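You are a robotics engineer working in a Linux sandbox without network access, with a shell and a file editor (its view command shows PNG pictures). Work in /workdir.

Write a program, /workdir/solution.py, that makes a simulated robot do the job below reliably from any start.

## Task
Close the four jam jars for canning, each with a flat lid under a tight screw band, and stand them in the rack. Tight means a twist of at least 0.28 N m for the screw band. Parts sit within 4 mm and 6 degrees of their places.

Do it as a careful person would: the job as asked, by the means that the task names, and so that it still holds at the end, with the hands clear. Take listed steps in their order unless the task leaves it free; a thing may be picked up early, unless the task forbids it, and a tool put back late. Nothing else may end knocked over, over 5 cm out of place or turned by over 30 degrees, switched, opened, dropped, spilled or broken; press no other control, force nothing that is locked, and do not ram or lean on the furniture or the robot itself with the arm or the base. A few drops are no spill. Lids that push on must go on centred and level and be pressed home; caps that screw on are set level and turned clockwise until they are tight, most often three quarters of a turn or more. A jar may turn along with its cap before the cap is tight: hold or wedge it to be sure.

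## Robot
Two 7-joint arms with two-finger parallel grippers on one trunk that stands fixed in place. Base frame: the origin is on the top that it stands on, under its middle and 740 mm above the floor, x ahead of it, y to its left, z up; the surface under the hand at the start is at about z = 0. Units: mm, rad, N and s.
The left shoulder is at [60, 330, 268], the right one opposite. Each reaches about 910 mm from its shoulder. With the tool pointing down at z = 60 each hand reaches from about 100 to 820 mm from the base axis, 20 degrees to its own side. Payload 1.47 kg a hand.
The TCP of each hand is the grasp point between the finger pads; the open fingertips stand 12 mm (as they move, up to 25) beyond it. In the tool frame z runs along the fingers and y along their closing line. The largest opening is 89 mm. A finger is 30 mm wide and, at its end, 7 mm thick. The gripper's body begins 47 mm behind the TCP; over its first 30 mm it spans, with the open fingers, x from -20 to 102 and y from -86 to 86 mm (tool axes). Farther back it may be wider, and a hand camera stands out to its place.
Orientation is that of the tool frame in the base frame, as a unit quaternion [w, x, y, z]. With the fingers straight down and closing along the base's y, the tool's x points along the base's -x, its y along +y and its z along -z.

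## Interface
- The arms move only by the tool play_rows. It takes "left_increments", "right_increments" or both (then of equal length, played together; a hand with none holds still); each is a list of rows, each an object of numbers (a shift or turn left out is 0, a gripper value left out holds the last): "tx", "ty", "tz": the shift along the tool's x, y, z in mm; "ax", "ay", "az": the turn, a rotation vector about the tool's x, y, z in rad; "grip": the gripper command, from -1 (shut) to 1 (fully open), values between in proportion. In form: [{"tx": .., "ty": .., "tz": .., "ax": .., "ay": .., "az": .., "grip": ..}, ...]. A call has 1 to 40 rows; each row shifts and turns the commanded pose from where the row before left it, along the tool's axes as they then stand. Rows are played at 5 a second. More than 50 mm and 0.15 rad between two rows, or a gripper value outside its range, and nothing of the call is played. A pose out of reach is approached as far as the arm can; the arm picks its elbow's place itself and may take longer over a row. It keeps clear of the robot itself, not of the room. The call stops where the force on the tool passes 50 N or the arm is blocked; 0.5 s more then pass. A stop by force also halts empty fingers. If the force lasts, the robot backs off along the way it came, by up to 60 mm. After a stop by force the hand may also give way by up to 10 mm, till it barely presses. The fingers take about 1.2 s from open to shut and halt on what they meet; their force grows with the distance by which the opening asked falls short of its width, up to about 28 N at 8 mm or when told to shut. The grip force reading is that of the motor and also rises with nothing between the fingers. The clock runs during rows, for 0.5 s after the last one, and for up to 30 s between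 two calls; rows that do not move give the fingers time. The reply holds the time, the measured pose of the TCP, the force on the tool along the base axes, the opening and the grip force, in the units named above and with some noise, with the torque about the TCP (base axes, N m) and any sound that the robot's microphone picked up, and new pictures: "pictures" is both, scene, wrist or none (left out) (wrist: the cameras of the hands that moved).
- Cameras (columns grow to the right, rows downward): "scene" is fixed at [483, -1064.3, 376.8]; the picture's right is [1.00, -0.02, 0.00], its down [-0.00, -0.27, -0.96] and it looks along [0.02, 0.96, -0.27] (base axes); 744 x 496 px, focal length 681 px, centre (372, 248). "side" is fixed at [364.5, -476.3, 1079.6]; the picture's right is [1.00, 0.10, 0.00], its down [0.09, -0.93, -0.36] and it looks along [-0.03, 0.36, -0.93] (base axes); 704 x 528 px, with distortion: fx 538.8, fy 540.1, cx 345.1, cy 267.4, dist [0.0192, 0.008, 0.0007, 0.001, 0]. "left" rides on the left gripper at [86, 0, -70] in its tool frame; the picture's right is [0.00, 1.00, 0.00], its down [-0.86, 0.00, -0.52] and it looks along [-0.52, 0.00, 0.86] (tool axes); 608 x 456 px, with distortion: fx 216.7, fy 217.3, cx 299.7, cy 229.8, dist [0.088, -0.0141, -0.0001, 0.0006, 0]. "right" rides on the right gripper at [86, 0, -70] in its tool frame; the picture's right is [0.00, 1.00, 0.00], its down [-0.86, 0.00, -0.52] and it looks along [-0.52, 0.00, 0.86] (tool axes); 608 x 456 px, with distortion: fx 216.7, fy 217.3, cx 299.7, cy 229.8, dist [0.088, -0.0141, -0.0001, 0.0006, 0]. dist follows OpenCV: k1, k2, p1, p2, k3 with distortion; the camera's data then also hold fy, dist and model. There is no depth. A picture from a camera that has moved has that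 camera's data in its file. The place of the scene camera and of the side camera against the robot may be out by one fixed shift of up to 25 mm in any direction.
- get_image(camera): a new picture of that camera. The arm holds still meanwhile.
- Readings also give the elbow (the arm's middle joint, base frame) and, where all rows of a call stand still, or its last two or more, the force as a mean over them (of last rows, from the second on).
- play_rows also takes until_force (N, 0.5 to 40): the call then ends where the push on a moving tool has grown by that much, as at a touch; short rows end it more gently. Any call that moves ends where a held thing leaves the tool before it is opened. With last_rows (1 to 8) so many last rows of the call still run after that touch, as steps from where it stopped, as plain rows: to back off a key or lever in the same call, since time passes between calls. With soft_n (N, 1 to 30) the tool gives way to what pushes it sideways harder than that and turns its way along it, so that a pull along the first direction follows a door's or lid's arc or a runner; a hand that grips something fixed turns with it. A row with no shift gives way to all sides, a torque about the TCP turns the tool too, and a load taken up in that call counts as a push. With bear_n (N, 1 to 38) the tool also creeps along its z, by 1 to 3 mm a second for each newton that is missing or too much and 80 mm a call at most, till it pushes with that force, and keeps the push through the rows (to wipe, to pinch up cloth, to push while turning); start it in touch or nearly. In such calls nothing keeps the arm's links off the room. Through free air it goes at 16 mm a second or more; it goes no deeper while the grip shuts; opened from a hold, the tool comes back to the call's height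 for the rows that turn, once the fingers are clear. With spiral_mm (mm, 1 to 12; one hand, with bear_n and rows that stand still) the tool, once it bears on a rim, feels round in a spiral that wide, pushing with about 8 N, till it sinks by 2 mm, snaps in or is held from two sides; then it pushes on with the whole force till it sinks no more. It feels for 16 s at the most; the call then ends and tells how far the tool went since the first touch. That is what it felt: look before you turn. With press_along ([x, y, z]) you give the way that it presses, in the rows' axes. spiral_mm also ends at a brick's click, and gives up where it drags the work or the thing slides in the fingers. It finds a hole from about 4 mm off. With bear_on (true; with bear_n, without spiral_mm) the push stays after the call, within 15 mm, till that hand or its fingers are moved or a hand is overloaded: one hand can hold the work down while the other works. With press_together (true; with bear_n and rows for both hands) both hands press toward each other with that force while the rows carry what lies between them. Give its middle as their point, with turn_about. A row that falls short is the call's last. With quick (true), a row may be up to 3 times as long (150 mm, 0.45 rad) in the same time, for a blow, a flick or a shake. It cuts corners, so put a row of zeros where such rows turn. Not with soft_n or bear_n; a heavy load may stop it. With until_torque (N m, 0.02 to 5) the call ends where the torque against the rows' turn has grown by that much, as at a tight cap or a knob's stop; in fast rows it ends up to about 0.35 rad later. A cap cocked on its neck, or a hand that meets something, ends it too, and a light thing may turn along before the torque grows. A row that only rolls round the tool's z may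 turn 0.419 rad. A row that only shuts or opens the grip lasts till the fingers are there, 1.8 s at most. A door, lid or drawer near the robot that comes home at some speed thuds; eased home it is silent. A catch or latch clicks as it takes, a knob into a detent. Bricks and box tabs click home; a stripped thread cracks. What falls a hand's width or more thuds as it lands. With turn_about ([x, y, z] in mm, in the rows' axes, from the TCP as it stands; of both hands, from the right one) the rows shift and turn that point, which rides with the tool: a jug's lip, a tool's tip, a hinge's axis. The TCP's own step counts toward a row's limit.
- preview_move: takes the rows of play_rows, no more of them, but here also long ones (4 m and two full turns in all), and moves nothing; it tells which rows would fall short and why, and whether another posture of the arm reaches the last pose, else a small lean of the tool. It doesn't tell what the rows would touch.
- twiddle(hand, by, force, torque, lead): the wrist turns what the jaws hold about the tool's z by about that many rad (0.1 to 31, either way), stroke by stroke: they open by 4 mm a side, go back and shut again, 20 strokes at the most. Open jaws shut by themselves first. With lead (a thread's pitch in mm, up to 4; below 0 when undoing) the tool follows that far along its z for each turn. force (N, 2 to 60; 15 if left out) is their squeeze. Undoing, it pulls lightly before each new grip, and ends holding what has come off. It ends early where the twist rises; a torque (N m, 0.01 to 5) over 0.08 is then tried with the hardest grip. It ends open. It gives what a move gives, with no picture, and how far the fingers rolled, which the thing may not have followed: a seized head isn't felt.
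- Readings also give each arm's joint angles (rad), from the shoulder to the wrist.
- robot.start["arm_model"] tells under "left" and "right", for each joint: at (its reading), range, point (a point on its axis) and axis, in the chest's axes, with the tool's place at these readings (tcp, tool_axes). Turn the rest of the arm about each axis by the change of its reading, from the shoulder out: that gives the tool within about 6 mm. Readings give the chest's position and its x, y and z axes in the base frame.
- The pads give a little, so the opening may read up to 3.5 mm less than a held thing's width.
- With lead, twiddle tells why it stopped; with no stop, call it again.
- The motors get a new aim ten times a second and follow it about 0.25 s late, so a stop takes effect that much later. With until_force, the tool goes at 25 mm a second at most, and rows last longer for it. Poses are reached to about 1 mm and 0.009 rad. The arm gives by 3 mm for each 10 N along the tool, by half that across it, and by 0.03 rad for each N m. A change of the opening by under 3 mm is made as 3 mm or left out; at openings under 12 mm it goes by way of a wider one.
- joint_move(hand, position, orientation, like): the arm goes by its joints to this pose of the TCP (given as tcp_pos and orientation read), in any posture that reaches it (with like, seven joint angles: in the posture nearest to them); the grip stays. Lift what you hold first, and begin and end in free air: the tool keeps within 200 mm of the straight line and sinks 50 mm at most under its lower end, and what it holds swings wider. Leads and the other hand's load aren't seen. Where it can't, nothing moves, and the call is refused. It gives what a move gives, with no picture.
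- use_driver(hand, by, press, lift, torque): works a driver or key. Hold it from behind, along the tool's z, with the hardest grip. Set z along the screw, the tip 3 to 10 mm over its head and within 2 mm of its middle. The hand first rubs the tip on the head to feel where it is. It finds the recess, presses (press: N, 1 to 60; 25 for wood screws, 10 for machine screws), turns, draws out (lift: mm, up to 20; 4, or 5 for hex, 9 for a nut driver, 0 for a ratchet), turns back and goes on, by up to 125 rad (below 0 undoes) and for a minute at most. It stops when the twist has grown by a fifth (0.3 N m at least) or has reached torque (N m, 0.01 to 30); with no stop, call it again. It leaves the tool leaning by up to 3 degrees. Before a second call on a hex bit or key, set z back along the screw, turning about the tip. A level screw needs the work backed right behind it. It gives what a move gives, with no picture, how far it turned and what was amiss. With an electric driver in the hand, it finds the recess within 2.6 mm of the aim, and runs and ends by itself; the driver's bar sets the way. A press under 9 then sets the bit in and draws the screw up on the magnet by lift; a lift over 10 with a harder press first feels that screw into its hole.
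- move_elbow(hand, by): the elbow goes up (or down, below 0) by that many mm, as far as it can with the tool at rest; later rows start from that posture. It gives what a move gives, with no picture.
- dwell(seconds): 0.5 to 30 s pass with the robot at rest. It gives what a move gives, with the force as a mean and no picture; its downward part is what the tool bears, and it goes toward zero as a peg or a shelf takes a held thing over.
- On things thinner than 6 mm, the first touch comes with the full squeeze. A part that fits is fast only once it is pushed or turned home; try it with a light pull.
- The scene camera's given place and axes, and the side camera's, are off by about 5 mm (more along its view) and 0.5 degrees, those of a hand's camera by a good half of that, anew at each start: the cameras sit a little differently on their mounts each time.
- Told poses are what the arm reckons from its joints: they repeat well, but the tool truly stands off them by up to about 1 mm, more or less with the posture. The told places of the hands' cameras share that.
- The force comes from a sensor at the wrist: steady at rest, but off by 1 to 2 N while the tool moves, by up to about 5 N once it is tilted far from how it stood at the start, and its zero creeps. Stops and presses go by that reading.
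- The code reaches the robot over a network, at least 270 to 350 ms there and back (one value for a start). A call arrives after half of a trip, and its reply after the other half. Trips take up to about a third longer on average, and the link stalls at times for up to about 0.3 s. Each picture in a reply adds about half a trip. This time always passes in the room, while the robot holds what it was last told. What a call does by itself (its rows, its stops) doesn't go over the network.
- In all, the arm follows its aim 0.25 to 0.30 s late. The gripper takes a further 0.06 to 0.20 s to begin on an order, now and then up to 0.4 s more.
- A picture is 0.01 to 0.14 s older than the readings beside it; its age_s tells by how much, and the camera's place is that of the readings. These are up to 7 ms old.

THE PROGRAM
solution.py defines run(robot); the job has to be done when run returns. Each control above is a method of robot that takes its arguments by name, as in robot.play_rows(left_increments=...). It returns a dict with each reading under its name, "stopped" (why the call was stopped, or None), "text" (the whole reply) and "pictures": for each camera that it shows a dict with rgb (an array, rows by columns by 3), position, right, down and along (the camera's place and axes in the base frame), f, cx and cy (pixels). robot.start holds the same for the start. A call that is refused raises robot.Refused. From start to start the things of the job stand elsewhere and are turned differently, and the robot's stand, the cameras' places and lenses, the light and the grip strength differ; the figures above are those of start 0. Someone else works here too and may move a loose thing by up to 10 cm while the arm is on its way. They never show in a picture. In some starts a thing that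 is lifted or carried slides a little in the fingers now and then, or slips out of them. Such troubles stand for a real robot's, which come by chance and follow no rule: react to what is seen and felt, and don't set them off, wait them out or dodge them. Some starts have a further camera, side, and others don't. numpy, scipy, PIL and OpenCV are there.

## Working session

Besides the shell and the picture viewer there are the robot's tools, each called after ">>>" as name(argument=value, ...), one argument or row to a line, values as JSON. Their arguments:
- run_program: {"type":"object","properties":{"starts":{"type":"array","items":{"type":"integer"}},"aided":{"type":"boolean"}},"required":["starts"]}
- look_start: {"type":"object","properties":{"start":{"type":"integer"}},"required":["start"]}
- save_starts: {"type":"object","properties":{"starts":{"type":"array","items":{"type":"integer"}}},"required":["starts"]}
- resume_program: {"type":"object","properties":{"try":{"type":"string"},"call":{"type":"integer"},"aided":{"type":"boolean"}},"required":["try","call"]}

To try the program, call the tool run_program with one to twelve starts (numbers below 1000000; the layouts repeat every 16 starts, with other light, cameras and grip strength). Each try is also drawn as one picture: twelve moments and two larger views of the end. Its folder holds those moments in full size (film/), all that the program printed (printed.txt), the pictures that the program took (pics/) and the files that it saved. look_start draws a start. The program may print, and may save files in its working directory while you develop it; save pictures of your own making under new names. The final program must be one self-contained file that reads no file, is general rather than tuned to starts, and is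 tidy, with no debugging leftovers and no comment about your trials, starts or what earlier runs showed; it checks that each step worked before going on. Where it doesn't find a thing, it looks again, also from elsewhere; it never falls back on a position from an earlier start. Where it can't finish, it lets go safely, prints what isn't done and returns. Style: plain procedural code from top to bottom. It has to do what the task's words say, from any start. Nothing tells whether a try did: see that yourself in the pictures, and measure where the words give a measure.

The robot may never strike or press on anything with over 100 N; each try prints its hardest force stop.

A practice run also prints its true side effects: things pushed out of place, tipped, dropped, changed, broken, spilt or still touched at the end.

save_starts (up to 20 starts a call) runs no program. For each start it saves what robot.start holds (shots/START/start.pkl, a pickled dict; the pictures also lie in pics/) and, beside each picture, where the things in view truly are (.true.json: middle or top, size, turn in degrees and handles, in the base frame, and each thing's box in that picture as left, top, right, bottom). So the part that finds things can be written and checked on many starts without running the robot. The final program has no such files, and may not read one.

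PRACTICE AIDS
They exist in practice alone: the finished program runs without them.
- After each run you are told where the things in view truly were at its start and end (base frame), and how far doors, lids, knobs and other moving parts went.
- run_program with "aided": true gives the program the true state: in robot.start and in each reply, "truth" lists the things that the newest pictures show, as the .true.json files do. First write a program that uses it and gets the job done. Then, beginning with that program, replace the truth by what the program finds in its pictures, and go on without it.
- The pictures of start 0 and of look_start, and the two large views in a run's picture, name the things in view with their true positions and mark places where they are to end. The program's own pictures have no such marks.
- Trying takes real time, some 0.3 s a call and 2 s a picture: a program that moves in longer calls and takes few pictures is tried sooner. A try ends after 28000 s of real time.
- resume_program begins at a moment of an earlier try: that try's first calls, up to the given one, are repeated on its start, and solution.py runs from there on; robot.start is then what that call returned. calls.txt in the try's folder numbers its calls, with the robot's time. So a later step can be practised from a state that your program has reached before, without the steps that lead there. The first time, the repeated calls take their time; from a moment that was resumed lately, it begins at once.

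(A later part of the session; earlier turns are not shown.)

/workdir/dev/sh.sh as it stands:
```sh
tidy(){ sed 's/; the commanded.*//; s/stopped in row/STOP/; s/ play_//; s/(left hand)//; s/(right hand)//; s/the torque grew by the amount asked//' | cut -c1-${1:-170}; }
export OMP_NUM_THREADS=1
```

>>> run_program(
  starts=[32,33,34,35,36,37,38,39],
  aided=true,
)

```text
start 32: the program ran to its end; ended at 969 s after 441 calls; force stops 0; side effects: none; picture: runs/010_start32/film.png
truly, at the start (base frame, mm): canning rack middle [431.0, -119.0, 27.0], turned 115.0 degrees; strawberry jam jar middle [252.0, 3.0, 38.0], turned 153.0 degrees; flat lid middle [182.0, 98.0, 22.0], turned -45.0 degrees; strawberry jam jar middle [619.0, -222.0, 38.0], turned 120.0 degrees; flat lid middle [592.0, -313.0, 22.0], turned -45.0 degrees; strawberry jam jar middle [308.0, 97.0, 38.0], turned 130.0 degrees; flat lid middle [115.0, 30.0, 22.0], turned -45.0 degrees; strawberry jam jar middle [283.0, -345.0, 38.0], turned -98.0 degrees; flat lid middle [525.0, -381.0, 22.0], turned -45.0 degrees; screw band middle [72.0, 197.0, 7.0], turned 164.0 degrees; screw band middle [815.0, -259.0, 7.0], turned -96.0 degrees; screw band middle [186.0, -224.0, 7.0], turned -51.0 degrees; screw band middle [595.0, -415.0, 7.0], turned 139.0 degrees; leaflet middle [643.0, 9.0, 133.0], turned -48.0 degrees
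truly, at the end (base frame, mm): canning rack middle [431.0, -119.0, 27.0], turned 115.0 degrees; strawberry jam jar middle [371.0, -97.0, 46.0], turned -70.0 degrees; flat lid middle [371.0, -98.0, 84.0], turned 75.0 degrees; strawberry jam jar middle [492.0, -141.0, 46.0], turned 11.0 degrees; flat lid middle [410.0, -178.0, 84.0], turned -133.0 degrees; strawberry jam jar middle [452.0, -60.0, 46.0], turned 9.0 degrees; flat lid middle [453.0, -61.0, 84.0], turned 158.0 degrees; strawberry jam jar middle [411.0, -179.0, 46.0], turned 155.0 degrees; flat lid middle [492.0, -141.0, 84.0], turned -152.0 degrees; screw band middle [371.0, -97.0, 81.0], turned -176.0 degrees; screw band middle [411.0, -179.0, 81.0], turned 35.0 degrees; screw band middle [452.0, -60.0, 81.0], turned -49.0 degrees; screw band middle [492.0, -141.0, 81.0], turned -162.0 degrees; leaflet middle [643.0, 9.0, 133.0], turned -48.0 degrees

start 33: the program ran to its end; ended at 267 s after 175 calls; force stops 0; side effects: none; picture: runs/010_start33/film.png
truly, at the start (base frame, mm): canning rack middle [398.0, 79.0, 27.0], turned -179.0 degrees; strawberry jam jar middle [226.0, -135.0, 38.0], turned 156.0 degrees; flat lid middle [110.0, 48.0, 22.0], turned 0.0 degrees; strawberry jam jar middle [611.0, 171.0, 38.0], turned -77.0 degrees; flat lid middle [690.0, 48.0, 22.0], turned 0.0 degrees; strawberry jam jar middle [354.0, -151.0, 38.0], turned 11.0 degrees; flat lid middle [110.0, -48.0, 22.0], turned 0.0 degrees; strawberry jam jar middle [590.0, -85.0, 38.0], turned 78.0 degrees; flat lid middle [690.0, -48.0, 22.0], turned 0.0 degrees; screw band middle [-2.0, 206.0, 7.0], turned -167.0 degrees; screw band middle [839.0, 34.0, 7.0], turned 169.0 degrees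; screw band middle [221.0, -19.0, 7.0], turned 56.0 degrees; screw band middle [800.0, -108.0, 7.0], turned -1.0 degrees; leaflet middle [418.0, 340.0, 133.0], turned 2.0 degrees
truly, at the end (base frame, mm): canning rack middle [398.0, 79.0, 27.0], turned -179.0 degrees; strawberry jam jar middle [226.0, -135.0, 38.0], turned 156.0 degrees; flat lid middle [110.0, 48.0, 22.0], turned 0.0 degrees; strawberry jam jar middle [611.0, 171.0, 38.0], turned -77.0 degrees; flat lid middle [690.0, 48.0, 22.0], turned 0.0 degrees; strawberry jam jar middle [354.0, -151.0, 38.0], turned 11.0 degrees; flat lid middle [110.0, -48.0, 22.0], turned 0.0 degrees; strawberry jam jar middle [590.0, -85.0, 38.0], turned 78.0 degrees; flat lid middle [690.0, -48.0, 22.0], turned 0.0 degrees; screw band middle [-2.0, 206.0, 7.0], turned -167.0 degrees; screw band middle [839.0, 34.0, 7.0], turned 169.0 degrees; screw band middle [210.0, 2.0, 7.0], turned -82.0 degrees; screw band middle [800.0, -108.0, 7.0], turned -1.0 degrees; leaflet middle [418.0, 340.0, 133.0], turned 2.0 degrees

start 34: the program ran to its end; ended at 977 s after 465 calls; force stops 0; side effects: none; picture: runs/010_start34/film.png
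truly, at the start (base frame, mm): canning rack middle [356.0, 42.0, 27.0], turned 131.0 degrees; strawberry jam jar middle [750.0, 346.0, 38.0], turned -159.0 degrees; flat lid middle [592.0, 313.0, 22.0], turned -135.0 degrees; strawberry jam jar middle [285.0, 284.0, 38.0], turned 55.0 degrees; flat lid middle [182.0, -98.0, 22.0], turned -135.0 degrees; strawberry jam jar middle [447.0, 329.0, 38.0], turned 33.0 degrees; flat lid middle [525.0, 381.0, 22.0], turned -135.0 degrees; strawberry jam jar middle [167.0, 222.0, 38.0], turned -122.0 degrees; flat lid middle [115.0, -30.0, 22.0], turned -135.0 degrees; screw band middle [401.0, 200.0, 7.0], turned -58.0 degrees; screw band middle [240.0, -176.0, 7.0], turned -144.0 degrees; screw band middle [627.0, 494.0, 7.0], turned 34.0 degrees; screw band middle [1.0, -213.0, 7.0], turned -173.0 degrees; leaflet middle [639.0, -46.0, 133.0], turned -129.0 degrees
truly, at the end (base frame, mm): canning rack middle [356.0, 42.0, 27.0], turned 131.0 degrees; strawberry jam jar middle [292.0, 45.0, 46.0], turned 16.0 degrees; flat lid middle [419.0, 38.0, 84.0], turned 94.0 degrees; strawberry jam jar middle [351.0, -23.0, 46.0], turned 177.0 degrees; flat lid middle [292.0, 45.0, 84.0], turned 99.0 degrees; strawberry jam jar middle [419.0, 37.0, 46.0], turned -128.0 degrees; flat lid middle [360.0, 105.0, 84.0], turned 61.0 degrees; strawberry jam jar middle [360.0, 105.0, 46.0], turned -11.0 degrees; flat lid middle [351.0, -22.0, 84.0], turned 90.0 degrees; screw band middle [292.0, 45.0, 81.0], turned -171.0 degrees; screw band middle [360.0, 105.0, 81.0], turned -152.0 degrees; screw band middle [419.0, 37.0, 81.0], turned -22.0 degrees; screw band middle [351.0, -23.0, 81.0], turned 110.0 degrees; leaflet middle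 [639.0, -46.0, 133.0], turned -129.0 degrees

start 35: the program ran to its end; ended at 275 s after 171 calls; force stops 0; side effects: none; picture: runs/010_start35/film.png
truly, at the start (base frame, mm): canning rack middle [380.0, -202.0, 27.0], turned 47.0 degrees; strawberry jam jar middle [217.0, 112.0, 38.0], turned 47.0 degrees; flat lid middle [182.0, 27.0, 22.0], turned -45.0 degrees; strawberry jam jar middle [301.0, -372.0, 38.0], turned 166.0 degrees; flat lid middle [592.0, -383.0, 22.0], turned -45.0 degrees; strawberry jam jar middle [-57.0, -145.0, 38.0], turned -137.0 degrees; flat lid middle [115.0, -41.0, 22.0], turned -45.0 degrees; strawberry jam jar middle [483.0, -346.0, 38.0], turned 15.0 degrees; flat lid middle [525.0, -451.0, 22.0], turned -45.0 degrees; screw band middle [71.0, 176.0, 7.0], turned -52.0 degrees; screw band middle [464.0, -521.0, 7.0], turned 45.0 degrees; screw band middle [141.0, -219.0, 7.0], turned -74.0 degrees; screw band middle [613.0, -527.0, 7.0], turned 174.0 degrees; leaflet middle [524.0, 41.0, 133.0], turned -48.0 degrees
truly, at the end (base frame, mm): canning rack middle [380.0, -202.0, 27.0], turned 47.0 degrees; strawberry jam jar middle [217.0, 112.0, 38.0], turned 47.0 degrees; flat lid middle [182.0, 27.0, 22.0], turned -45.0 degrees; strawberry jam jar middle [301.0, -372.0, 38.0], turned 166.0 degrees; flat lid middle [592.0, -383.0, 22.0], turned -45.0 degrees; strawberry jam jar middle [-57.0, -145.0, 38.0], turned -137.0 degrees; flat lid middle [115.0, -41.0, 22.0], turned -45.0 degrees; strawberry jam jar middle [483.0, -346.0, 38.0], turned 15.0 degrees; flat lid middle [525.0, -451.0, 22.0], turned -45.0 degrees; screw band middle [71.0, 176.0, 7.0], turned -52.0 degrees; screw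 band middle [270.0, -90.0, 7.0], turned -33.0 degrees; screw band middle [141.0, -219.0, 7.0], turned -74.0 degrees; screw band middle [613.0, -527.0, 7.0], turned 174.0 degrees; leaflet middle [524.0, 41.0, 133.0], turned -48.0 degrees

start 36: the program ran to its end; ended at 909 s after 420 calls; force stops 0; side effects: none; picture: runs/010_start36/film.png
truly, at the start (base frame, mm): canning rack middle [387.0, 2.0, 27.0], turned 70.0 degrees; strawberry jam jar middle [210.0, 68.0, 38.0], turned 113.0 degrees; flat lid middle [110.0, 48.0, 22.0], turned 0.0 degrees; strawberry jam jar middle [574.0, 42.0, 38.0], turned 17.0 degrees; flat lid middle [690.0, 48.0, 22.0], turned 0.0 degrees; strawberry jam jar middle [94.0, -192.0, 38.0], turned -96.0 degrees; flat lid middle [110.0, -48.0, 22.0], turned 0.0 degrees; strawberry jam jar middle [605.0, -89.0, 38.0], turned -88.0 degrees; flat lid middle [690.0, -48.0, 22.0], turned 0.0 degrees; screw band middle [17.0, -96.0, 7.0], turned -99.0 degrees; screw band middle [763.0, 179.0, 7.0], turned 174.0 degrees; screw band middle [246.0, -204.0, 7.0], turned 133.0 degrees; screw band middle [807.0, -62.0, 7.0], turned -2.0 degrees; leaflet middle [441.0, 308.0, 133.0], turned -13.0 degrees
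truly, at the end (base frame, mm): canning rack middle [387.0, 2.0, 27.0], turned 70.0 degrees; strawberry jam jar middle [415.0, -55.0, 46.0], turned -41.0 degrees; flat lid middle [445.0, 28.0, 84.0], turned 161.0 degrees; strawberry jam jar middle [360.0, 59.0, 46.0], turned -108.0 degrees; flat lid middle [415.0, -55.0, 84.0], turned 87.0 degrees; strawberry jam jar middle [445.0, 28.0, 46.0], turned 59.0 degrees; flat lid middle [360.0, 59.0, 84.0], turned -85.0 degrees; strawberry jam jar middle [331.0, -26.0, 46.0], turned -90.0 degrees; flat lid middle [331.0, -26.0, 84.0], turned -34.0 degrees; screw band middle [360.0, 59.0, 81.0], turned -15.0 degrees; screw band middle [415.0, -55.0, 81.0], turned 50.0 degrees; screw band middle [445.0, 28.0, 81.0], turned 98.0 degrees; screw band middle [331.0, -26.0, 81.0], turned 122.0 degrees; leaflet middle [441.0, 308.0, 133.0], turned -13.0 degrees

start 37: the program ran to its end; ended at 869 s after 410 calls; force stops 0; side effects: none; picture: runs/010_start37/film.png
truly, at the start (base frame, mm): canning rack middle [298.0, -126.0, 27.0], turned -37.0 degrees; strawberry jam jar middle [274.0, 163.0, 38.0], turned 56.0 degrees; flat lid middle [182.0, 98.0, 22.0], turned -45.0 degrees; strawberry jam jar middle [447.0, -54.0, 38.0], turned -122.0 degrees; flat lid middle [592.0, -313.0, 22.0], turned -45.0 degrees; strawberry jam jar middle [80.0, 121.0, 38.0], turned -156.0 degrees; flat lid middle [115.0, 30.0, 22.0], turned -45.0 degrees; strawberry jam jar middle [484.0, -216.0, 38.0], turned 88.0 degrees; flat lid middle [525.0, -381.0, 22.0], turned -45.0 degrees; screw band middle [360.0, 26.0, 7.0], turned 26.0 degrees; screw band middle [708.0, -342.0, 7.0], turned 7.0 degrees; screw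 band middle [249.0, 326.0, 7.0], turned 135.0 degrees; screw band middle [607.0, -499.0, 7.0], turned 171.0 degrees; leaflet middle [553.0, 131.0, 133.0], turned -52.0 degrees
truly, at the end (base frame, mm): canning rack middle [298.0, -126.0, 27.0], turned -37.0 degrees; strawberry jam jar middle [235.0, -135.0, 46.0], turned -137.0 degrees; flat lid middle [236.0, -135.0, 84.0], turned 114.0 degrees; strawberry jam jar middle [361.0, -118.0, 46.0], turned 119.0 degrees; flat lid middle [361.0, -118.0, 84.0], turned -138.0 degrees; strawberry jam jar middle [308.0, -190.0, 46.0], turned -140.0 degrees; flat lid middle [290.0, -62.0, 84.0], turned -133.0 degrees; strawberry jam jar middle [289.0, -61.0, 46.0], turned 41.0 degrees; flat lid middle [308.0, -190.0, 84.0], turned -171.0 degrees; screw band middle [235.0, -135.0, 81.0], turned -41.0 degrees; screw band middle [361.0, -118.0, 81.0], turned 47.0 degrees; screw band middle [289.0, -61.0, 81.0], turned 80.0 degrees; screw band middle [308.0, -190.0, 81.0], turned -140.0 degrees; leaflet middle [553.0, 131.0, 133.0], turned -52.0 degrees

start 38: the program ran to its end; ended at 6652 s after 2283 calls; force stops 0; side effects: none; picture: runs/010_start38/film.png
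truly, at the start (base frame, mm): canning rack middle [287.0, 60.0, 27.0], turned 154.0 degrees; strawberry jam jar middle [688.0, 380.0, 38.0], turned -164.0 degrees; flat lid middle [522.0, 242.0, 22.0], turned -135.0 degrees; strawberry jam jar middle [196.0, -115.0, 38.0], turned -2.0 degrees; flat lid middle [112.0, -168.0, 22.0], turned -135.0 degrees; strawberry jam jar middle [372.0, 257.0, 38.0], turned -102.0 degrees; flat lid middle [454.0, 310.0, 22.0], turned -135.0 degrees; strawberry jam jar middle [-95.0, -195.0, 38.0], turned -146.0 degrees; flat lid middle [44.0, -100.0, 22.0], turned -135.0 degrees; screw band middle [595.0, 144.0, 7.0], turned -54.0 degrees; screw band middle [236.0, -306.0, 7.0], turned 157.0 degrees; screw band middle [484.0, 407.0, 7.0], turned 69.0 degrees; screw band middle [145.0, -229.0, 7.0], turned -4.0 degrees; leaflet middle [548.0, -164.0, 133.0], turned -137.0 degrees
truly, at the end (base frame, mm): canning rack middle [287.0, 60.0, 27.0], turned 154.0 degrees; flat lid middle [266.0, 120.0, 84.0], turned 41.0 degrees; strawberry jam jar middle [348.0, 82.0, 46.0], turned -142.0 degrees; flat lid middle [307.0, -2.0, 84.0], turned -46.0 degrees; strawberry jam jar middle [266.0, 120.0, 46.0], turned 102.0 degrees; flat lid middle [348.0, 82.0, 84.0], turned -14.0 degrees; strawberry jam jar middle [307.0, -2.0, 46.0], turned 155.0 degrees; flat lid middle [227.0, 41.0, 84.0], turned -56.0 degrees; screw band middle [266.0, 120.0, 81.0], turned -79.0 degrees; screw band middle [307.0, -2.0, 81.0], turned -136.0 degrees; screw band middle [348.0, 82.0, 81.0], turned -119.0 degrees; screw band middle [227.0, 40.0, 81.0], turned 96.0 degrees; leaflet middle [548.0, -164.0, 133.0], turned -137.0 degrees

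start 39: the program ran to its end; ended at 1020 s after 495 calls; force stops 0; side effects: none; picture: runs/010_start39/film.png
truly, at the start (base frame, mm): canning rack middle [353.0, -150.0, 27.0], turned -34.0 degrees; strawberry jam jar middle [236.0, 136.0, 38.0], turned 122.0 degrees; flat lid middle [182.0, 27.0, 22.0], turned -45.0 degrees; strawberry jam jar middle [572.0, -272.0, 38.0], turned -25.0 degrees; flat lid middle [592.0, -383.0, 22.0], turned -45.0 degrees; strawberry jam jar middle [279.0, -339.0, 38.0], turned 25.0 degrees; flat lid middle [115.0, -41.0, 22.0], turned -45.0 degrees; strawberry jam jar middle [449.0, -362.0, 38.0], turned 173.0 degrees; flat lid middle [525.0, -451.0, 22.0], turned -45.0 degrees; screw band middle [95.0, 180.0, 7.0], turned 36.0 degrees; screw band middle [674.0, -422.0, 7.0], turned 104.0 degrees; screw band middle [147.0, -247.0, 7.0], turned -151.0 degrees; screw band middle [678.0, -562.0, 7.0], turned -150.0 degrees; leaflet middle [667.0, -54.0, 133.0], turned -46.0 degrees
truly, at the end (base frame, mm): canning rack middle [353.0, -150.0, 27.0], turned -34.0 degrees; strawberry jam jar middle [341.0, -86.0, 46.0], turned 30.0 degrees; flat lid middle [291.0, -160.0, 84.0], turned -65.0 degrees; strawberry jam jar middle [291.0, -160.0, 46.0], turned -50.0 degrees; flat lid middle [417.0, -136.0, 84.0], turned -105.0 degrees; strawberry jam jar middle [366.0, -212.0, 46.0], turned 127.0 degrees; flat lid middle [341.0, -87.0, 84.0], turned -88.0 degrees; strawberry jam jar middle [416.0, -136.0, 46.0], turned 154.0 degrees; flat lid middle [366.0, -212.0, 84.0], turned 109.0 degrees; screw band middle [291.0, -160.0, 81.0], turned -148.0 degrees; screw band middle [416.0, -136.0, 81.0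], turned -116.0 degrees; screw band middle [341.0, -86.0, 81.0], turned -5.0 degrees; screw band middle [366.0, -212.0, 81.0], turned 107.0 degrees; leaflet middle [667.0, -54.0, 133.0], turned -46.0 degrees
```

```bash
cd /workdir && cat >> dev/sh.sh <<'E'
brief(){ for d in "$@"; do echo "== $d $(grep -h 'twist_home' $d/printed.txt | awk '{printf "%.2f ", $3}') lower: $(grep -h '   lower' $d/printed.txt | awk '{printf "%s ", $NF}')"; grep -E "went wrong|MOVED|SLID|CRASH|Error|REFUSED|PREVIEW|Not done|All four|While clear" $d/printed.txt | cut -c1-${W:-200} | uniq -c | head -${N:-12}; done; }
E
. dev/sh.sh; brief runs/010_*
```

```text
== runs/010_start32 0.42 0.53 0.62 0.42  lower: 0.2 0.2 0.0 2.4 -0.8 1.8 26.4 24.7 23.4 24.0 23.3 0.7 2.0 0.1 0.5 -0.1 1.9 0.2 1.1 0.4 
      1    SLID [-0.2  0.   8.1] by [ 0.  0. -0.] lean 0.07 [('lid', array([ 0.8,  0.8, 15.3]), 4, -139.0), ('jar', array([-2.2,  1.1, 52.3]), 4, 149.0), ('band', array([ 0.7, -0.2, 15.3]), 4, -175.0)]
      1 A step went wrong: the jar does not go down into its place
      1   [252] joint_move r REFUSED it found no way there; nothing moved [ 305. -123.  135.] [0.53, -0.16, -0.02, 2.49, 0.33, 1.1, -2.48]
      1    SLID [-2.3 -0.   8.5] by [-2.6  0.   0. ] lean 0.00 [('band', array([-0.3, -0.3, 15.4]), 0, 77.0)]
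      1    SLID [-1.2  0.  14.5] by [-2.5  0.   1. ] lean -0.40 [('band', array([ 4.2, -0.3, 19.8]), 0, -72.0)]
      1 All four jars are closed tight and stand in the rack.
== runs/010_start33  lower: 3.0 
      1    SLID [-2.6 -0.   8.3] by [-2.6  0.   0. ] lean 0.00 [('band', array([-0.5, -0.1, 15.5]), 0, -86.0)]
     13 A step went wrong: the jar is not where it was
      1    SLID [-1.5  0.   4.1] by [-0.7  0.  -4.2] lean 0.00 [('band', array([-1.2,  0. , 12. ]), 0, -86.0)]
      7 A step went wrong: the jar is not where it was
      1 Not done: 4 of the jars are not closed tight and standing in the rack.
== runs/010_start34 0.45 0.51 0.55 0.58  lower: 3.2 0.3 0.1 0.3 2.0 0.1 -0.2 0.6 6.7 6.7 -0.2 0.2 1.9 -0.0 4.0 4.0 5.9 -0.2 -0.0 0.3 
      1    MOVED jar [449. 333.  76.] [447.2 317.9  76. ] [('jar', [447.0, 329.0, 38.0], 0, 33.0)]
      1    MOVED jar [447.2 317.9  76. ] [444.2 331.9  76. ] [('jar', [447.0, 329.0, 38.0], 0, 33.0)]
      1    SLID [-3.1 -0.   8.7] by [-2.7 -0.  -0. ] lean 0.00 [('band', array([-0.9, -0.5, 14.7]), 0, 19.0)]
      1 A step went wrong: the band does not go down into its place
      1    SLID [-0.1  0.   8.8] by [ 1.4  0.  -0.1] lean 0.06 [('band', array([-0.2, -0.1, 16.4]), 2, -92.0)]
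      1 All four jars are closed tight and stand in the rack.
== runs/010_start35  lower: 0.3 
      1    SLID [-2.7  0.   8.5] by [-2.7  0.   0. ] lean 0.00 [('band', array([-1. ,  0.3, 15.6]), 0, 169.0)]
     20 A step went wrong: the jar is not where it was
      1 Not done: 4 of the jars are not closed tight and standing in the rack.
== runs/010_start36 0.53 0.62 0.57 0.38  lower: -4.9 0.2 0.1 0.1 -0.3 -0.1 0.2 -0.4 1.7 0.3 -0.8 -0.0 2.0 -0.1 -0.2 0.5 
      1    SLID [ -6.3  -0.  -10.8] by [ 4.9 -0.   3.5] lean -0.40 [('jar', array([ 2.6, -0.9, 20.7]), 0, -149.0)]
      1    MOVED jar [572.  42.  76.] [581.4  39.4  76. ] [('jar', [574.0, 42.0, 38.0], 0, 17.0)]
      1    SLID [ 2.4  0.  17.2] by [ 2.6  0.  -0. ] lean 0.00 [('lid', array([ 2.2, -0.8, 20.2]), 0, -28.0)]
      1    SLID [ 0.7 -0.   4.3] by [ 1.8  0.  -4.2] lean -0.05 [('jar', array([ 3. , -0.7, 52.3]), 3, -70.0), ('lid', array([ 0.1,  0.3, 14.3]), 3, -13.0), ('band', array([ 1.1, -0. , 12.3]), 3, 145.0)]
      1    SLID [-0.5 -0.   8.4] by [-1.2  0.   4.1] lean 0.01 [('jar', array([-0.1, -0.1, 50.7]), 3, -90.0), ('lid', array([-0.1,  0.6, 13.6]), 3, -34.0), ('band', array([ 0.3, -0.4, 15.6]), 3, 122.0)]
      1   [341] joint_move r REFUSED it found no way there; nothing moved [241.  71. 217.] [0.86, -0.37, 0.16, 2.67, -1.62, 0.05, -0.67]
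      1 All four jars are closed tight and stand in the rack.
== runs/010_start37 0.53 0.49 0.45 0.63  lower: 0.4 2.3 -0.3 -0.1 1.4 3.6 2.5 0.6 0.8 1.0 0.3 0.8 0.4 1.9 -0.5 -0.1 -0.8 
      1    SLID [-2.6 -0.   8.3] by [-2.9 -0.   0. ] lean 0.00 [('band', array([-1.3, -0.2, 15.8]), 0, 29.0)]
      1    SLID [-3.3  0.   8.5] by [-3.2  0.   0. ] lean 0.00 [('band', array([-1.4, -0.1, 15.4]), 0, 168.0)]
      1    SLID [-0.8  0.   7.7] by [ 2.5  0.  -0.8] lean 0.07 [('band', array([-0.7,  0.1, 15.4]), 3, 169.0)]
      1 All four jars are closed tight and stand in the rack.
== runs/010_start38 0.62 0.56 0.59 0.44 0.60 0.59 0.38 0.44 0.58  lower: 1.5 0.2 -0.0 1.6 -0.1 1.9 2.7 0.3 -0.0 0.3 0.2 -2.2 -0.5 1.7 3.9 0.8 0.8 1.8 0.5 0.8 
      4 A step went wrong: the jar is not where it was
      1 A step went wrong: the fingers missed the jar
      1    SLID [1.6 0.  6.8] by [ 2.1  0.  -2. ] lean 0.00 [('lid', array([ 1.6, -0.3, 13. ]), 0, 41.0), ('jar', array([ 1.6, -0.3, 51. ]), 0, 102.0), ('band', array([ 1.6, -0.3, 15. ]), 0, -79.0)]
      1 A step went wrong: the jar is not where it was
      1    SLID [  7.8   0.  -22.3] by [ 1.1  0.  -2.5] lean 0.20 [('jar', array([-1.7,  0.5, 16.1]), 0, -33.0)]
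      1    SLID [-2.3  0.  16.7] by [0.1 0.  1.1] lean 0.84 [('band', array([-7.2,  0.2, 21.4]), 0, 32.0)]
      1    SLID [ 3.8 -0.   8.8] by [3.5 0.  0. ] lean 0.00 [('jar', array([ 0.1, -0.3, 54.7]), 1, 114.0), ('lid', array([ 0.1, -0.3, 16.7]), 1, -58.0), ('band', array([ 1. , -0. , 19.7]), 1, 95.0)]
     14 A step went wrong: no band is to be seen
      1 Not done: 3 of the jars are not closed tight and standing in the rack.
== runs/010_start39 0.46 0.52 0.58 0.46  lower: 3.1 0.1 1.5 0.4 0.5 0.0 -0.2 -0.2 -0.4 -0.3 0.5 1.2 0.1 3.3 3.2 3.1 0.5 -0.1 0.1 
      2 A step went wrong: the jar is not where it was
      1    SLID [1.3 0.  6. ] by [ 1.3  0.  -2.1] lean -0.05 [('band', array([ 0.4,  0.4, 14.7]), 0, -12.0)]
      1 A step went wrong: the jar is not where it was
      1   [107] joint_move l REFUSED it found no way there; nothing moved [ 361. -117.  204.] [1.23, 0.86, 0.27, 1.32, -1.2, 2.06, -0.77]
      1   [109] joint_move l REFUSED it found no way there; nothing moved [ 361. -117.  204.] [1.23, 0.86, 0.27, 1.32, -1.2, 2.06, -0.77]
      1 A step went wrong: the left hand cannot get at the place
      1   [112] joint_move l REFUSED it found no way there; nothing moved [ 361. -117.  204.] [1.23, 0.86, 0.27, 1.32, -1.2, 2.06, -0.77]
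      1   [114] joint_move l REFUSED it found no way there; nothing moved [ 361. -117.  204.] [1.23, 0.86, 0.27, 1.32, -1.2, 2.06, -0.77]
      1 A step went wrong: the left hand cannot get at the place
      1    SLID [4.4 0.  6. ] by [ 5.8  0.  -2.9] lean 0.00 [('jar', array([ 3.7,  0.1, 53.5]), 1, 95.0), ('lid', array([ 3.7, -0.1, 15.5]), 1, 78.0), ('band', array([ 3.9,  0.9, 13.5]), 1, 43.0)]
      1    SLID [ 3.6 -0.  10.5] by [-0.8 -0.   4.5] lean 0.00 [('jar', array([ 2.5, -0. , 52.9]), 1, 127.0), ('lid', array([ 2.4,  0. , 14.9]), 1, 109.0), ('band', array([ 2.4,  0. , 17.9]), 1, 107.0)]
      1   [197] joint_move l REFUSED it found no way there; nothing moved [344. -90. 204.] [1.18, 0.48, 0.33, 1.95, -1.35, 1.73, -0.67]
```

```bash
cd /workdir && . dev/sh.sh; grep -h -m1 STOCK runs/010_start3[3589]/printed.txt | cut -c1-260; grep -n -E "^[A-Z]|pin|hold|SLID|lower" runs/010_start32/printed.txt | sed -n '28,56p' | sed 's/array//g' | cut -c1-250
```

```text
   STOCK True jar1[656, 18, 78] jar[353, -150, 76] band[221, -18, 14] jar[230, -132, 76] lid[110, -48, 25] jar[584, -84, 76] lid[689, -48, 25] lid[110, 48, 25] band[797, -108, 14] lid[689, 48, 25] jar[611, 171, 76] band[836, 33, 14] band[-1, 207, 14] rack [397
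   STOCK True jar1[164, -36, 78] jar1[224, 21, 78] band[464, -519, 14] jar[482, -348, 76] jar[302, -375, 76] band[614, -525, 14] lid[524, -450, 25] band[140, -222, 14] jar[221, 108, 76] lid[185, 24, 25] lid[590, -381, 25] lid[116, -45, 25] jar[-55, -150, 76] b
   STOCK True jar[374, 261, 76] jar1[149, -171, 78] band[236, -306, 14] band[482, 408, 14] jar1[86, -117, 78] lid[452, 309, 25] band[593, 144, 14] lid[521, 243, 25] jar[200, -114, 76] band[146, -228, 14] jar[680, 378, 76] lid[47, -99, 25] lid[113, -168, 25] ra
   STOCK True band[677, -564, 14] jar1[224, 27, 78] lid[524, -450, 25] lid[185, 27, 25] band[674, -423, 14] jar[281, -339, 76] lid[116, -42, 25] jar[242, 132, 76] lid[593, -384, 25] jar[449, -363, 76] band[149, -246, 14] jar[572, -276, 76] band[95, 180, 14] ra
141:   hold [-0.4  0.  17.4] by [-0.5  0.  -0. ] lean 0.00 [('lid', ([-0. ,  0.6, 19.9]), 0, -24.0)]
142:   pin jar [ 283.  -345.3   76. ] by [-4.  -0.3  0. ] [('jar', [283.0, -345.0, 38.0], 0, -98.0)]
146:   lower [ 283.  -345.3   78.3] -> 2.4
150:   pin lid [ 283.6 -345.9   78.3] by [ 0.6 -0.6  0. ] [('lid', [283.0, -346.0, 76.0], 0, -25.0), ('jar', [283.0, -345.0, 38.0], 0, -98.0)]
151:TAKE right band[ 812.  -261.    14.5] 0.2 (real 450)
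155:   pin band [ 815.4 -259.2   14.5] by [3.4 1.8 0. ] [('band', [815.0, -259.0, 7.0], 0, -96.0)]
160:SET_ASIDE right (real 468)
164:   hold [-2.5  0.  11.3] by [-2.1  0.  -0.4] lean 0.20 [('band', ([-1.8,  0.2, 18.1]), 0, 59.0)]
168:   lower [ 255.  -105.    14.5] -> -0.8
171:TAKE right band[ 254.7 -104.5   14.5] 0.0 (real 504)
174:   pin band [ 252.6 -103.5   14.5] by [-2.1  1.   0. ] [('band', [253.0, -103.0, 7.0], 0, 59.0)]
179:RUN_BAND_DOWN right jar[ 283.6 -345.9   78.3] (real 523)
183:   hold [-0.3  0.   8.1] by [-0.4  0.  -0. ] lean 0.00 [('band', ([ 0.9,  0.1, 15.5]), 0, 144.0)]
184:   pin jar [ 283.8 -346.2   78.3] by [ 0.1 -0.2  0. ] [('lid', [283.0, -346.0, 76.0], 0, -25.0), ('jar', [283.0, -345.0, 38.0], 0, -98.0)]
188:   lower [ 283.8 -346.2   85.5] -> 1.8
194:TIGHTEN right (real 582)
202:   SLID [-0.2  0.   8.1] by [ 0.  0. -0.] lean 0.07 [('lid', ([ 0.8,  0.8, 15.3]), 4, -139.0), ('jar', ([-2.2,  1.1, 52.3]), 4, 149.0), ('band', ([ 0.7, -0.2, 15.3]), 4, -175.0)]
208:TWIST_HOME right 0.0 (real 689)
220:STOW right 1 (real 822)
227:   hold [0.5 0.  8.1] by [0.7 0.  0. ] lean 0.07 [('lid', ([ 1. , -0.1, 12.8]), 3, -134.0), ('jar', ([ 0.2,  0.6, 50.8]), 3, 154.0), ('band', ([ 0.8, -0.1, 15.8]), 3, 35.0)]
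230:   lower [ 409.2 -179.    88.5] -> 26.4
234:   hold [1.1 0.  8.2] by [0.6 0.  0. ] lean 0.07 [('lid', ([ 0.9, -0.2, 13.2]), 3, -134.0), ('jar', ([ 1. ,  0.9, 51.3]), 3, 154.0), ('band', ([ 1.7,  0.2, 15.3]), 3, 34.0)]
237:   lower [ 409.3 -179.    88.5] -> 24.7
241:   hold [1.3 0.  8.2] by [0.3 0.  0. ] lean 0.07 [('lid', ([ 1.6, -0.2, 12.5]), 2, -134.0), ('jar', ([-0. ,  0.2, 50.5]), 2, 154.0), ('band', ([ 1.4, -0.2, 15.5]), 2, 35.0)]
244:   lower [ 409.4 -179.    88.5] -> 23.4
246:TROUBLE in stow the jar does not go down into its place
247:A step went wrong: the jar does not go down into its place
248:MAKE_SAFE (real 962)
250:STOW right 1 (real 964)
```

```bash
cd /workdir && . dev/sh.sh; sed -n '184,193p;203,275p' runs/010_start32/printed.txt | grep -v -E "picture|dwell" | tidy 150 | sed 's/array//g; s/ t=[0-9.]*//'
```

```text
   pin jar [ 283.8 -346.2   78.3] by [ 0.1 -0.2  0. ] [('lid', [283.0, -346.0, 76.0], 0, -25.0), ('jar', [283.0, -345.0, 38.0], 0, -98.0)]
  [152] r x4 p=[283.8, -346.0, 135.1] yaw=134 F=[-0.3, 0.0, -0.2] Tz=0.0 w=59.7  
  [153] r x7 force5 p=[283.8, -346.1, 102.7] yaw=134 F=[-0.3, 0.3, 0.1] Tz=0.0 w=59.7  
  [154] r x11 force3.5 p=[284.3, -346.5, 95.4] yaw=134 F=[-0.3, -0.2, 0.3] Tz=-0.01 w=59.7 STOP 8 : F
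   lower [ 283.8 -346.2   85.5] -> 1.8
  [155] r x1 p=[284.5, -346.3, 95.3] yaw=134 F=[-0.8, -0.9, 4.0] Tz=0.05 w=59.7  
  [156] r x24 torque0.2 p=[285.1, -346.7, 92.1] yaw=-141 F=[1.0, -0.2, 3.2] Tz=0.03 w=59.7  
  [157] r x4 p=[285.6, -346.5, 100.2] yaw=-141 F=[-0.4, 0.1, -2.5] Tz=0.0 w=59.7  
  [159] r x5 p=[284.3, -346.8, 200.8] yaw=-141 F=[-0.4, 0.1, -2.4] Tz=0.0 w=59.7  
   NOTCALM
  [171] l x15 force6 p=[416.5, -7.3, 241.9] yaw=-120 F=[-0.2, -0.5, 0.2] Tz=0.02 w=88.7  
  [172] l grip-1.00 p=[416.8, -7.8, 241.8] yaw=-119 F=[1.04, -1.44, 0.26] Tz=0.01 w=58.9  
TWIST_HOME right 0.0 (real 689)
  [173] r x40 torque0.15 p=[419.7, 0.9, 297.6] yaw=91 F=[-0.9, 4.1, -3.5] Tz=0.06 w=59.7  
  [174] r x40 torque0.15 p=[420.1, 0.3, 297.3] yaw=20 F=[-1.5, 1.5, -2.7] Tz=-0.26 w=59.7 STOP 36 : 
  [175] r x2 p=[419.9, 0.1, 297.3] yaw=19 F=[-0.6, -0.2, -2.9] Tz=0.22 w=59.7  
  [178] r x2 p=[420.1, 0.3, 297.2] yaw=19 F=[0.1, -1.3, -3.0] Tz=0.55 w=59.7  
   -> twist_home 0.5333333333333333
  [181] l grip1.00 p=[415.6, -8.9, 241.8] yaw=-121 F=[-0.09, -0.12, 0.14] Tz=0.02 w=88.7  
  [182] l x5 p=[378.4, -73.1, 254.8] yaw=-122 F=[-0.1, -0.4, -0.1] Tz=0.01 w=88.7  
STOW right 1 (real 822)
  [183] l joint p=[48.0, -69.9, 240.2] yaw=-92 F=[0.3, -1.0, -0.1] Tz=-0.01 w=88.7  
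  [184] l joint p=[255.3, 129.6, 399.4] yaw=-99 F=[0.2, -0.9, -0.4] Tz=0.0 w=88.7  
  [185] l joint p=[99.2, 446.7, 470.4] yaw=80 F=[-0.3, -0.8, -0.6] Tz=0.0 w=88.7  
  [186] l joint p=[99.3, 557.2, 419.7] yaw=80 F=[0.0, -0.2, 0.0] Tz=0.0 w=88.7  
  [187] r joint p=[335.3, -210.8, 199.7] yaw=23 F=[0.1, -0.2, -2.5] Tz=0.0 w=59.7  
   hold [0.5 0.  8.1] by [0.7 0.  0. ] lean 0.07 [('lid', ([ 1. , -0.1, 12.8]), 3, -134.0), ('jar', ([ 0.2,  0.6, 50.8]), 3, 154.0), ('band'
  [190] r x6 p=[408.9, -179.3, 199.1] yaw=23 F=[-0.6, 0.0, -2.4] Tz=-0.01 w=59.7  
  [191] r x19 force5 p=[408.9, -179.8, 123.0] yaw=23 F=[-0.6, -0.1, -2.1] Tz=0.0 w=59.7 STOP 18 : F
   lower [ 409.2 -179.    88.5] -> 26.4
  [192] r x4 p=[408.9, -179.1, 200.6] yaw=23 F=[0.1, -0.1, -2.1] Tz=0.0 w=59.7  
  [193] r joint p=[334.4, -210.9, 200.1] yaw=23 F=[-0.4, -0.3, -2.0] Tz=0.0 w=59.7  
   hold [1.1 0.  8.2] by [0.6 0.  0. ] lean 0.07 [('lid', ([ 0.9, -0.2, 13.2]), 3, -134.0), ('jar', ([ 1. ,  0.9, 51.3]), 3, 154.0), ('band'
  [196] r x6 p=[407.7, -179.8, 200.0] yaw=24 F=[-0.4, 0.0, -2.3] Tz=-0.01 w=59.7  
  [197] r x19 force5 p=[408.2, -179.4, 121.3] yaw=23 F=[-0.2, 0.0, -2.1] Tz=0.0 w=59.7 STOP 18 : F
   lower [ 409.3 -179.    88.5] -> 24.7
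  [198] r x4 p=[407.9, -179.8, 199.8] yaw=23 F=[-0.3, 0.0, -2.5] Tz=0.0 w=59.7  
  [199] r joint p=[333.8, -211.1, 200.4] yaw=23 F=[-0.2, -0.1, -2.0] Tz=0.01 w=59.7  
   hold [1.3 0.  8.2] by [0.3 0.  0. ] lean 0.07 [('lid', ([ 1.6, -0.2, 12.5]), 2, -134.0), ('jar', ([-0. ,  0.2, 50.5]), 2, 154.0), ('band'
  [202] r x6 p=[408.0, -179.9, 200.7] yaw=23 F=[-0.1, 0.2, -2.2] Tz=0.0 w=59.7  
  [203] r x19 force5 p=[408.3, -179.5, 120.0] yaw=24 F=[-1.8, -0.4, -1.2] Tz=-0.01 w=59.7 STOP 18 : F
   lower [ 409.4 -179.    88.5] -> 23.4
  [204] r x5 p=[408.4, -179.6, 200.5] yaw=24 F=[-0.3, 0.0, -2.2] Tz=0.0 w=59.7  
TROUBLE in stow the jar does not go down into its place
A step went wrong: the jar does not go down into its place
MAKE_SAFE (real 962)
  [205] r grip-1.00 p=[408.4, -179.5, 200.0] yaw=24 F=[-0.33, -0.15, -2.31] Tz=0.0 w=59.7  
STOW right 1 (real 964)
  [206] r joint p=[333.9, -212.1, 200.1] yaw=24 F=[-0.4, 0.0, -2.3] Tz=-0.01 w=59.7  
   hold [ 1.2 -0.   8.2] by [-0.1 -0.  -0. ] lean 0.07 [('lid', ([ 1.5, -0.2, 13.2]), 1, -134.0), ('jar', ([-0.3,  0.1, 51.2]), 1, 154.0), (
  [209] r x6 p=[408.7, -179.3, 199.7] yaw=23 F=[-0.3, 0.0, -2.2] Tz=-0.01 w=59.7  
  [210] r x19 force5 p=[409.0, -179.1, 120.6] yaw=24 F=[-0.9, -0.2, -2.3] Tz=-0.01 w=59.7 STOP 18 : F
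   lower [ 409.4 -178.7   88.5] -> 24.0
  [211] r x4 p=[408.8, -179.2, 200.4] yaw=24 F=[-0.1, -0.1, -2.3] Tz=-0.01 w=59.7  
  [212] r joint p=[334.7, -211.8, 199.8] yaw=24 F=[-0.1, -0.1, -2.4] Tz=0.0 w=59.7  
   hold [ 0.6 -0.   8.1] by [-0.5  0.  -0. ] lean 0.07 [('lid', ([ 0.6, -0.2, 12.9]), 1, -134.0), ('jar', ([-1. ,  0.1, 50.8]), 1, 154.0), (
  [215] r x6 p=[408.0, -179.3, 199.1] yaw=24 F=[-0.4, -0.1, -2.5] Tz=-0.01 w=59.7  
  [216] r x19 force5 p=[408.5, -179.1, 119.9] yaw=24 F=[-0.5, -0.1, -1.9] Tz=-0.01 w=59.7 STOP 18 : F
   lower [ 409.4 -178.8   88.5] -> 23.3
  [217] r x5 p=[408.7, -179.5, 199.7] yaw=24 F=[-0.1, -0.1, -2.7] Tz=0.0 w=59.7  
  [218] r joint p=[334.5, -211.0, 200.0] yaw=24 F=[-0.3, -0.1, -2.3] Tz=0.0 w=59.7  
   hold [1.1 0.  8.2] by [0.4 0.  0. ] lean 0.07 [('lid', ([ 0.9, -0.3, 13.1]), 1, -134.0), ('jar', ([-0.7, -0. , 50.1]), 1, 154.0), ('band'
  [221] r x6 p=[408.1, -180.3, 200.4] yaw=24 F=[-0.3, -0.2, -2.2] Tz=-0.01 w=59.7  
  [222] r x19 force5 p=[408.2, -179.5, 104.8] yaw=24 F=[-0.2, -0.2, -2.5] Tz=-0.01 w=59.7  
  [223] r x11 force3.5 p=[408.5, -180.0, 97.3] yaw=24 F=[-0.2, -0.1, -2.5] Tz=0.0 w=59.7 STOP 8 : F
   lower [ 409.3 -179.2   88.5] -> 0.7
  [224] r grip0.71 p=[408.5, -180.0, 97.5] yaw=24 F=[-0.2, -0.15, -0.57] Tz=0.0 w=76.0  
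  [225] r x4 p=[408.7, -179.8, 164.4] yaw=24 F=[-0.3, 0.0, -0.3] Tz=-0.01 w=76.0  
   pin jar [ 410.8 -178.7   89.2] by [0.8 0.7 0. ] [('lid', [410.0, -178.0, 84.0], 0, -133.0), ('jar', [411.0, -179.0, 46.0], 0, 155.0), ('band', [411
```

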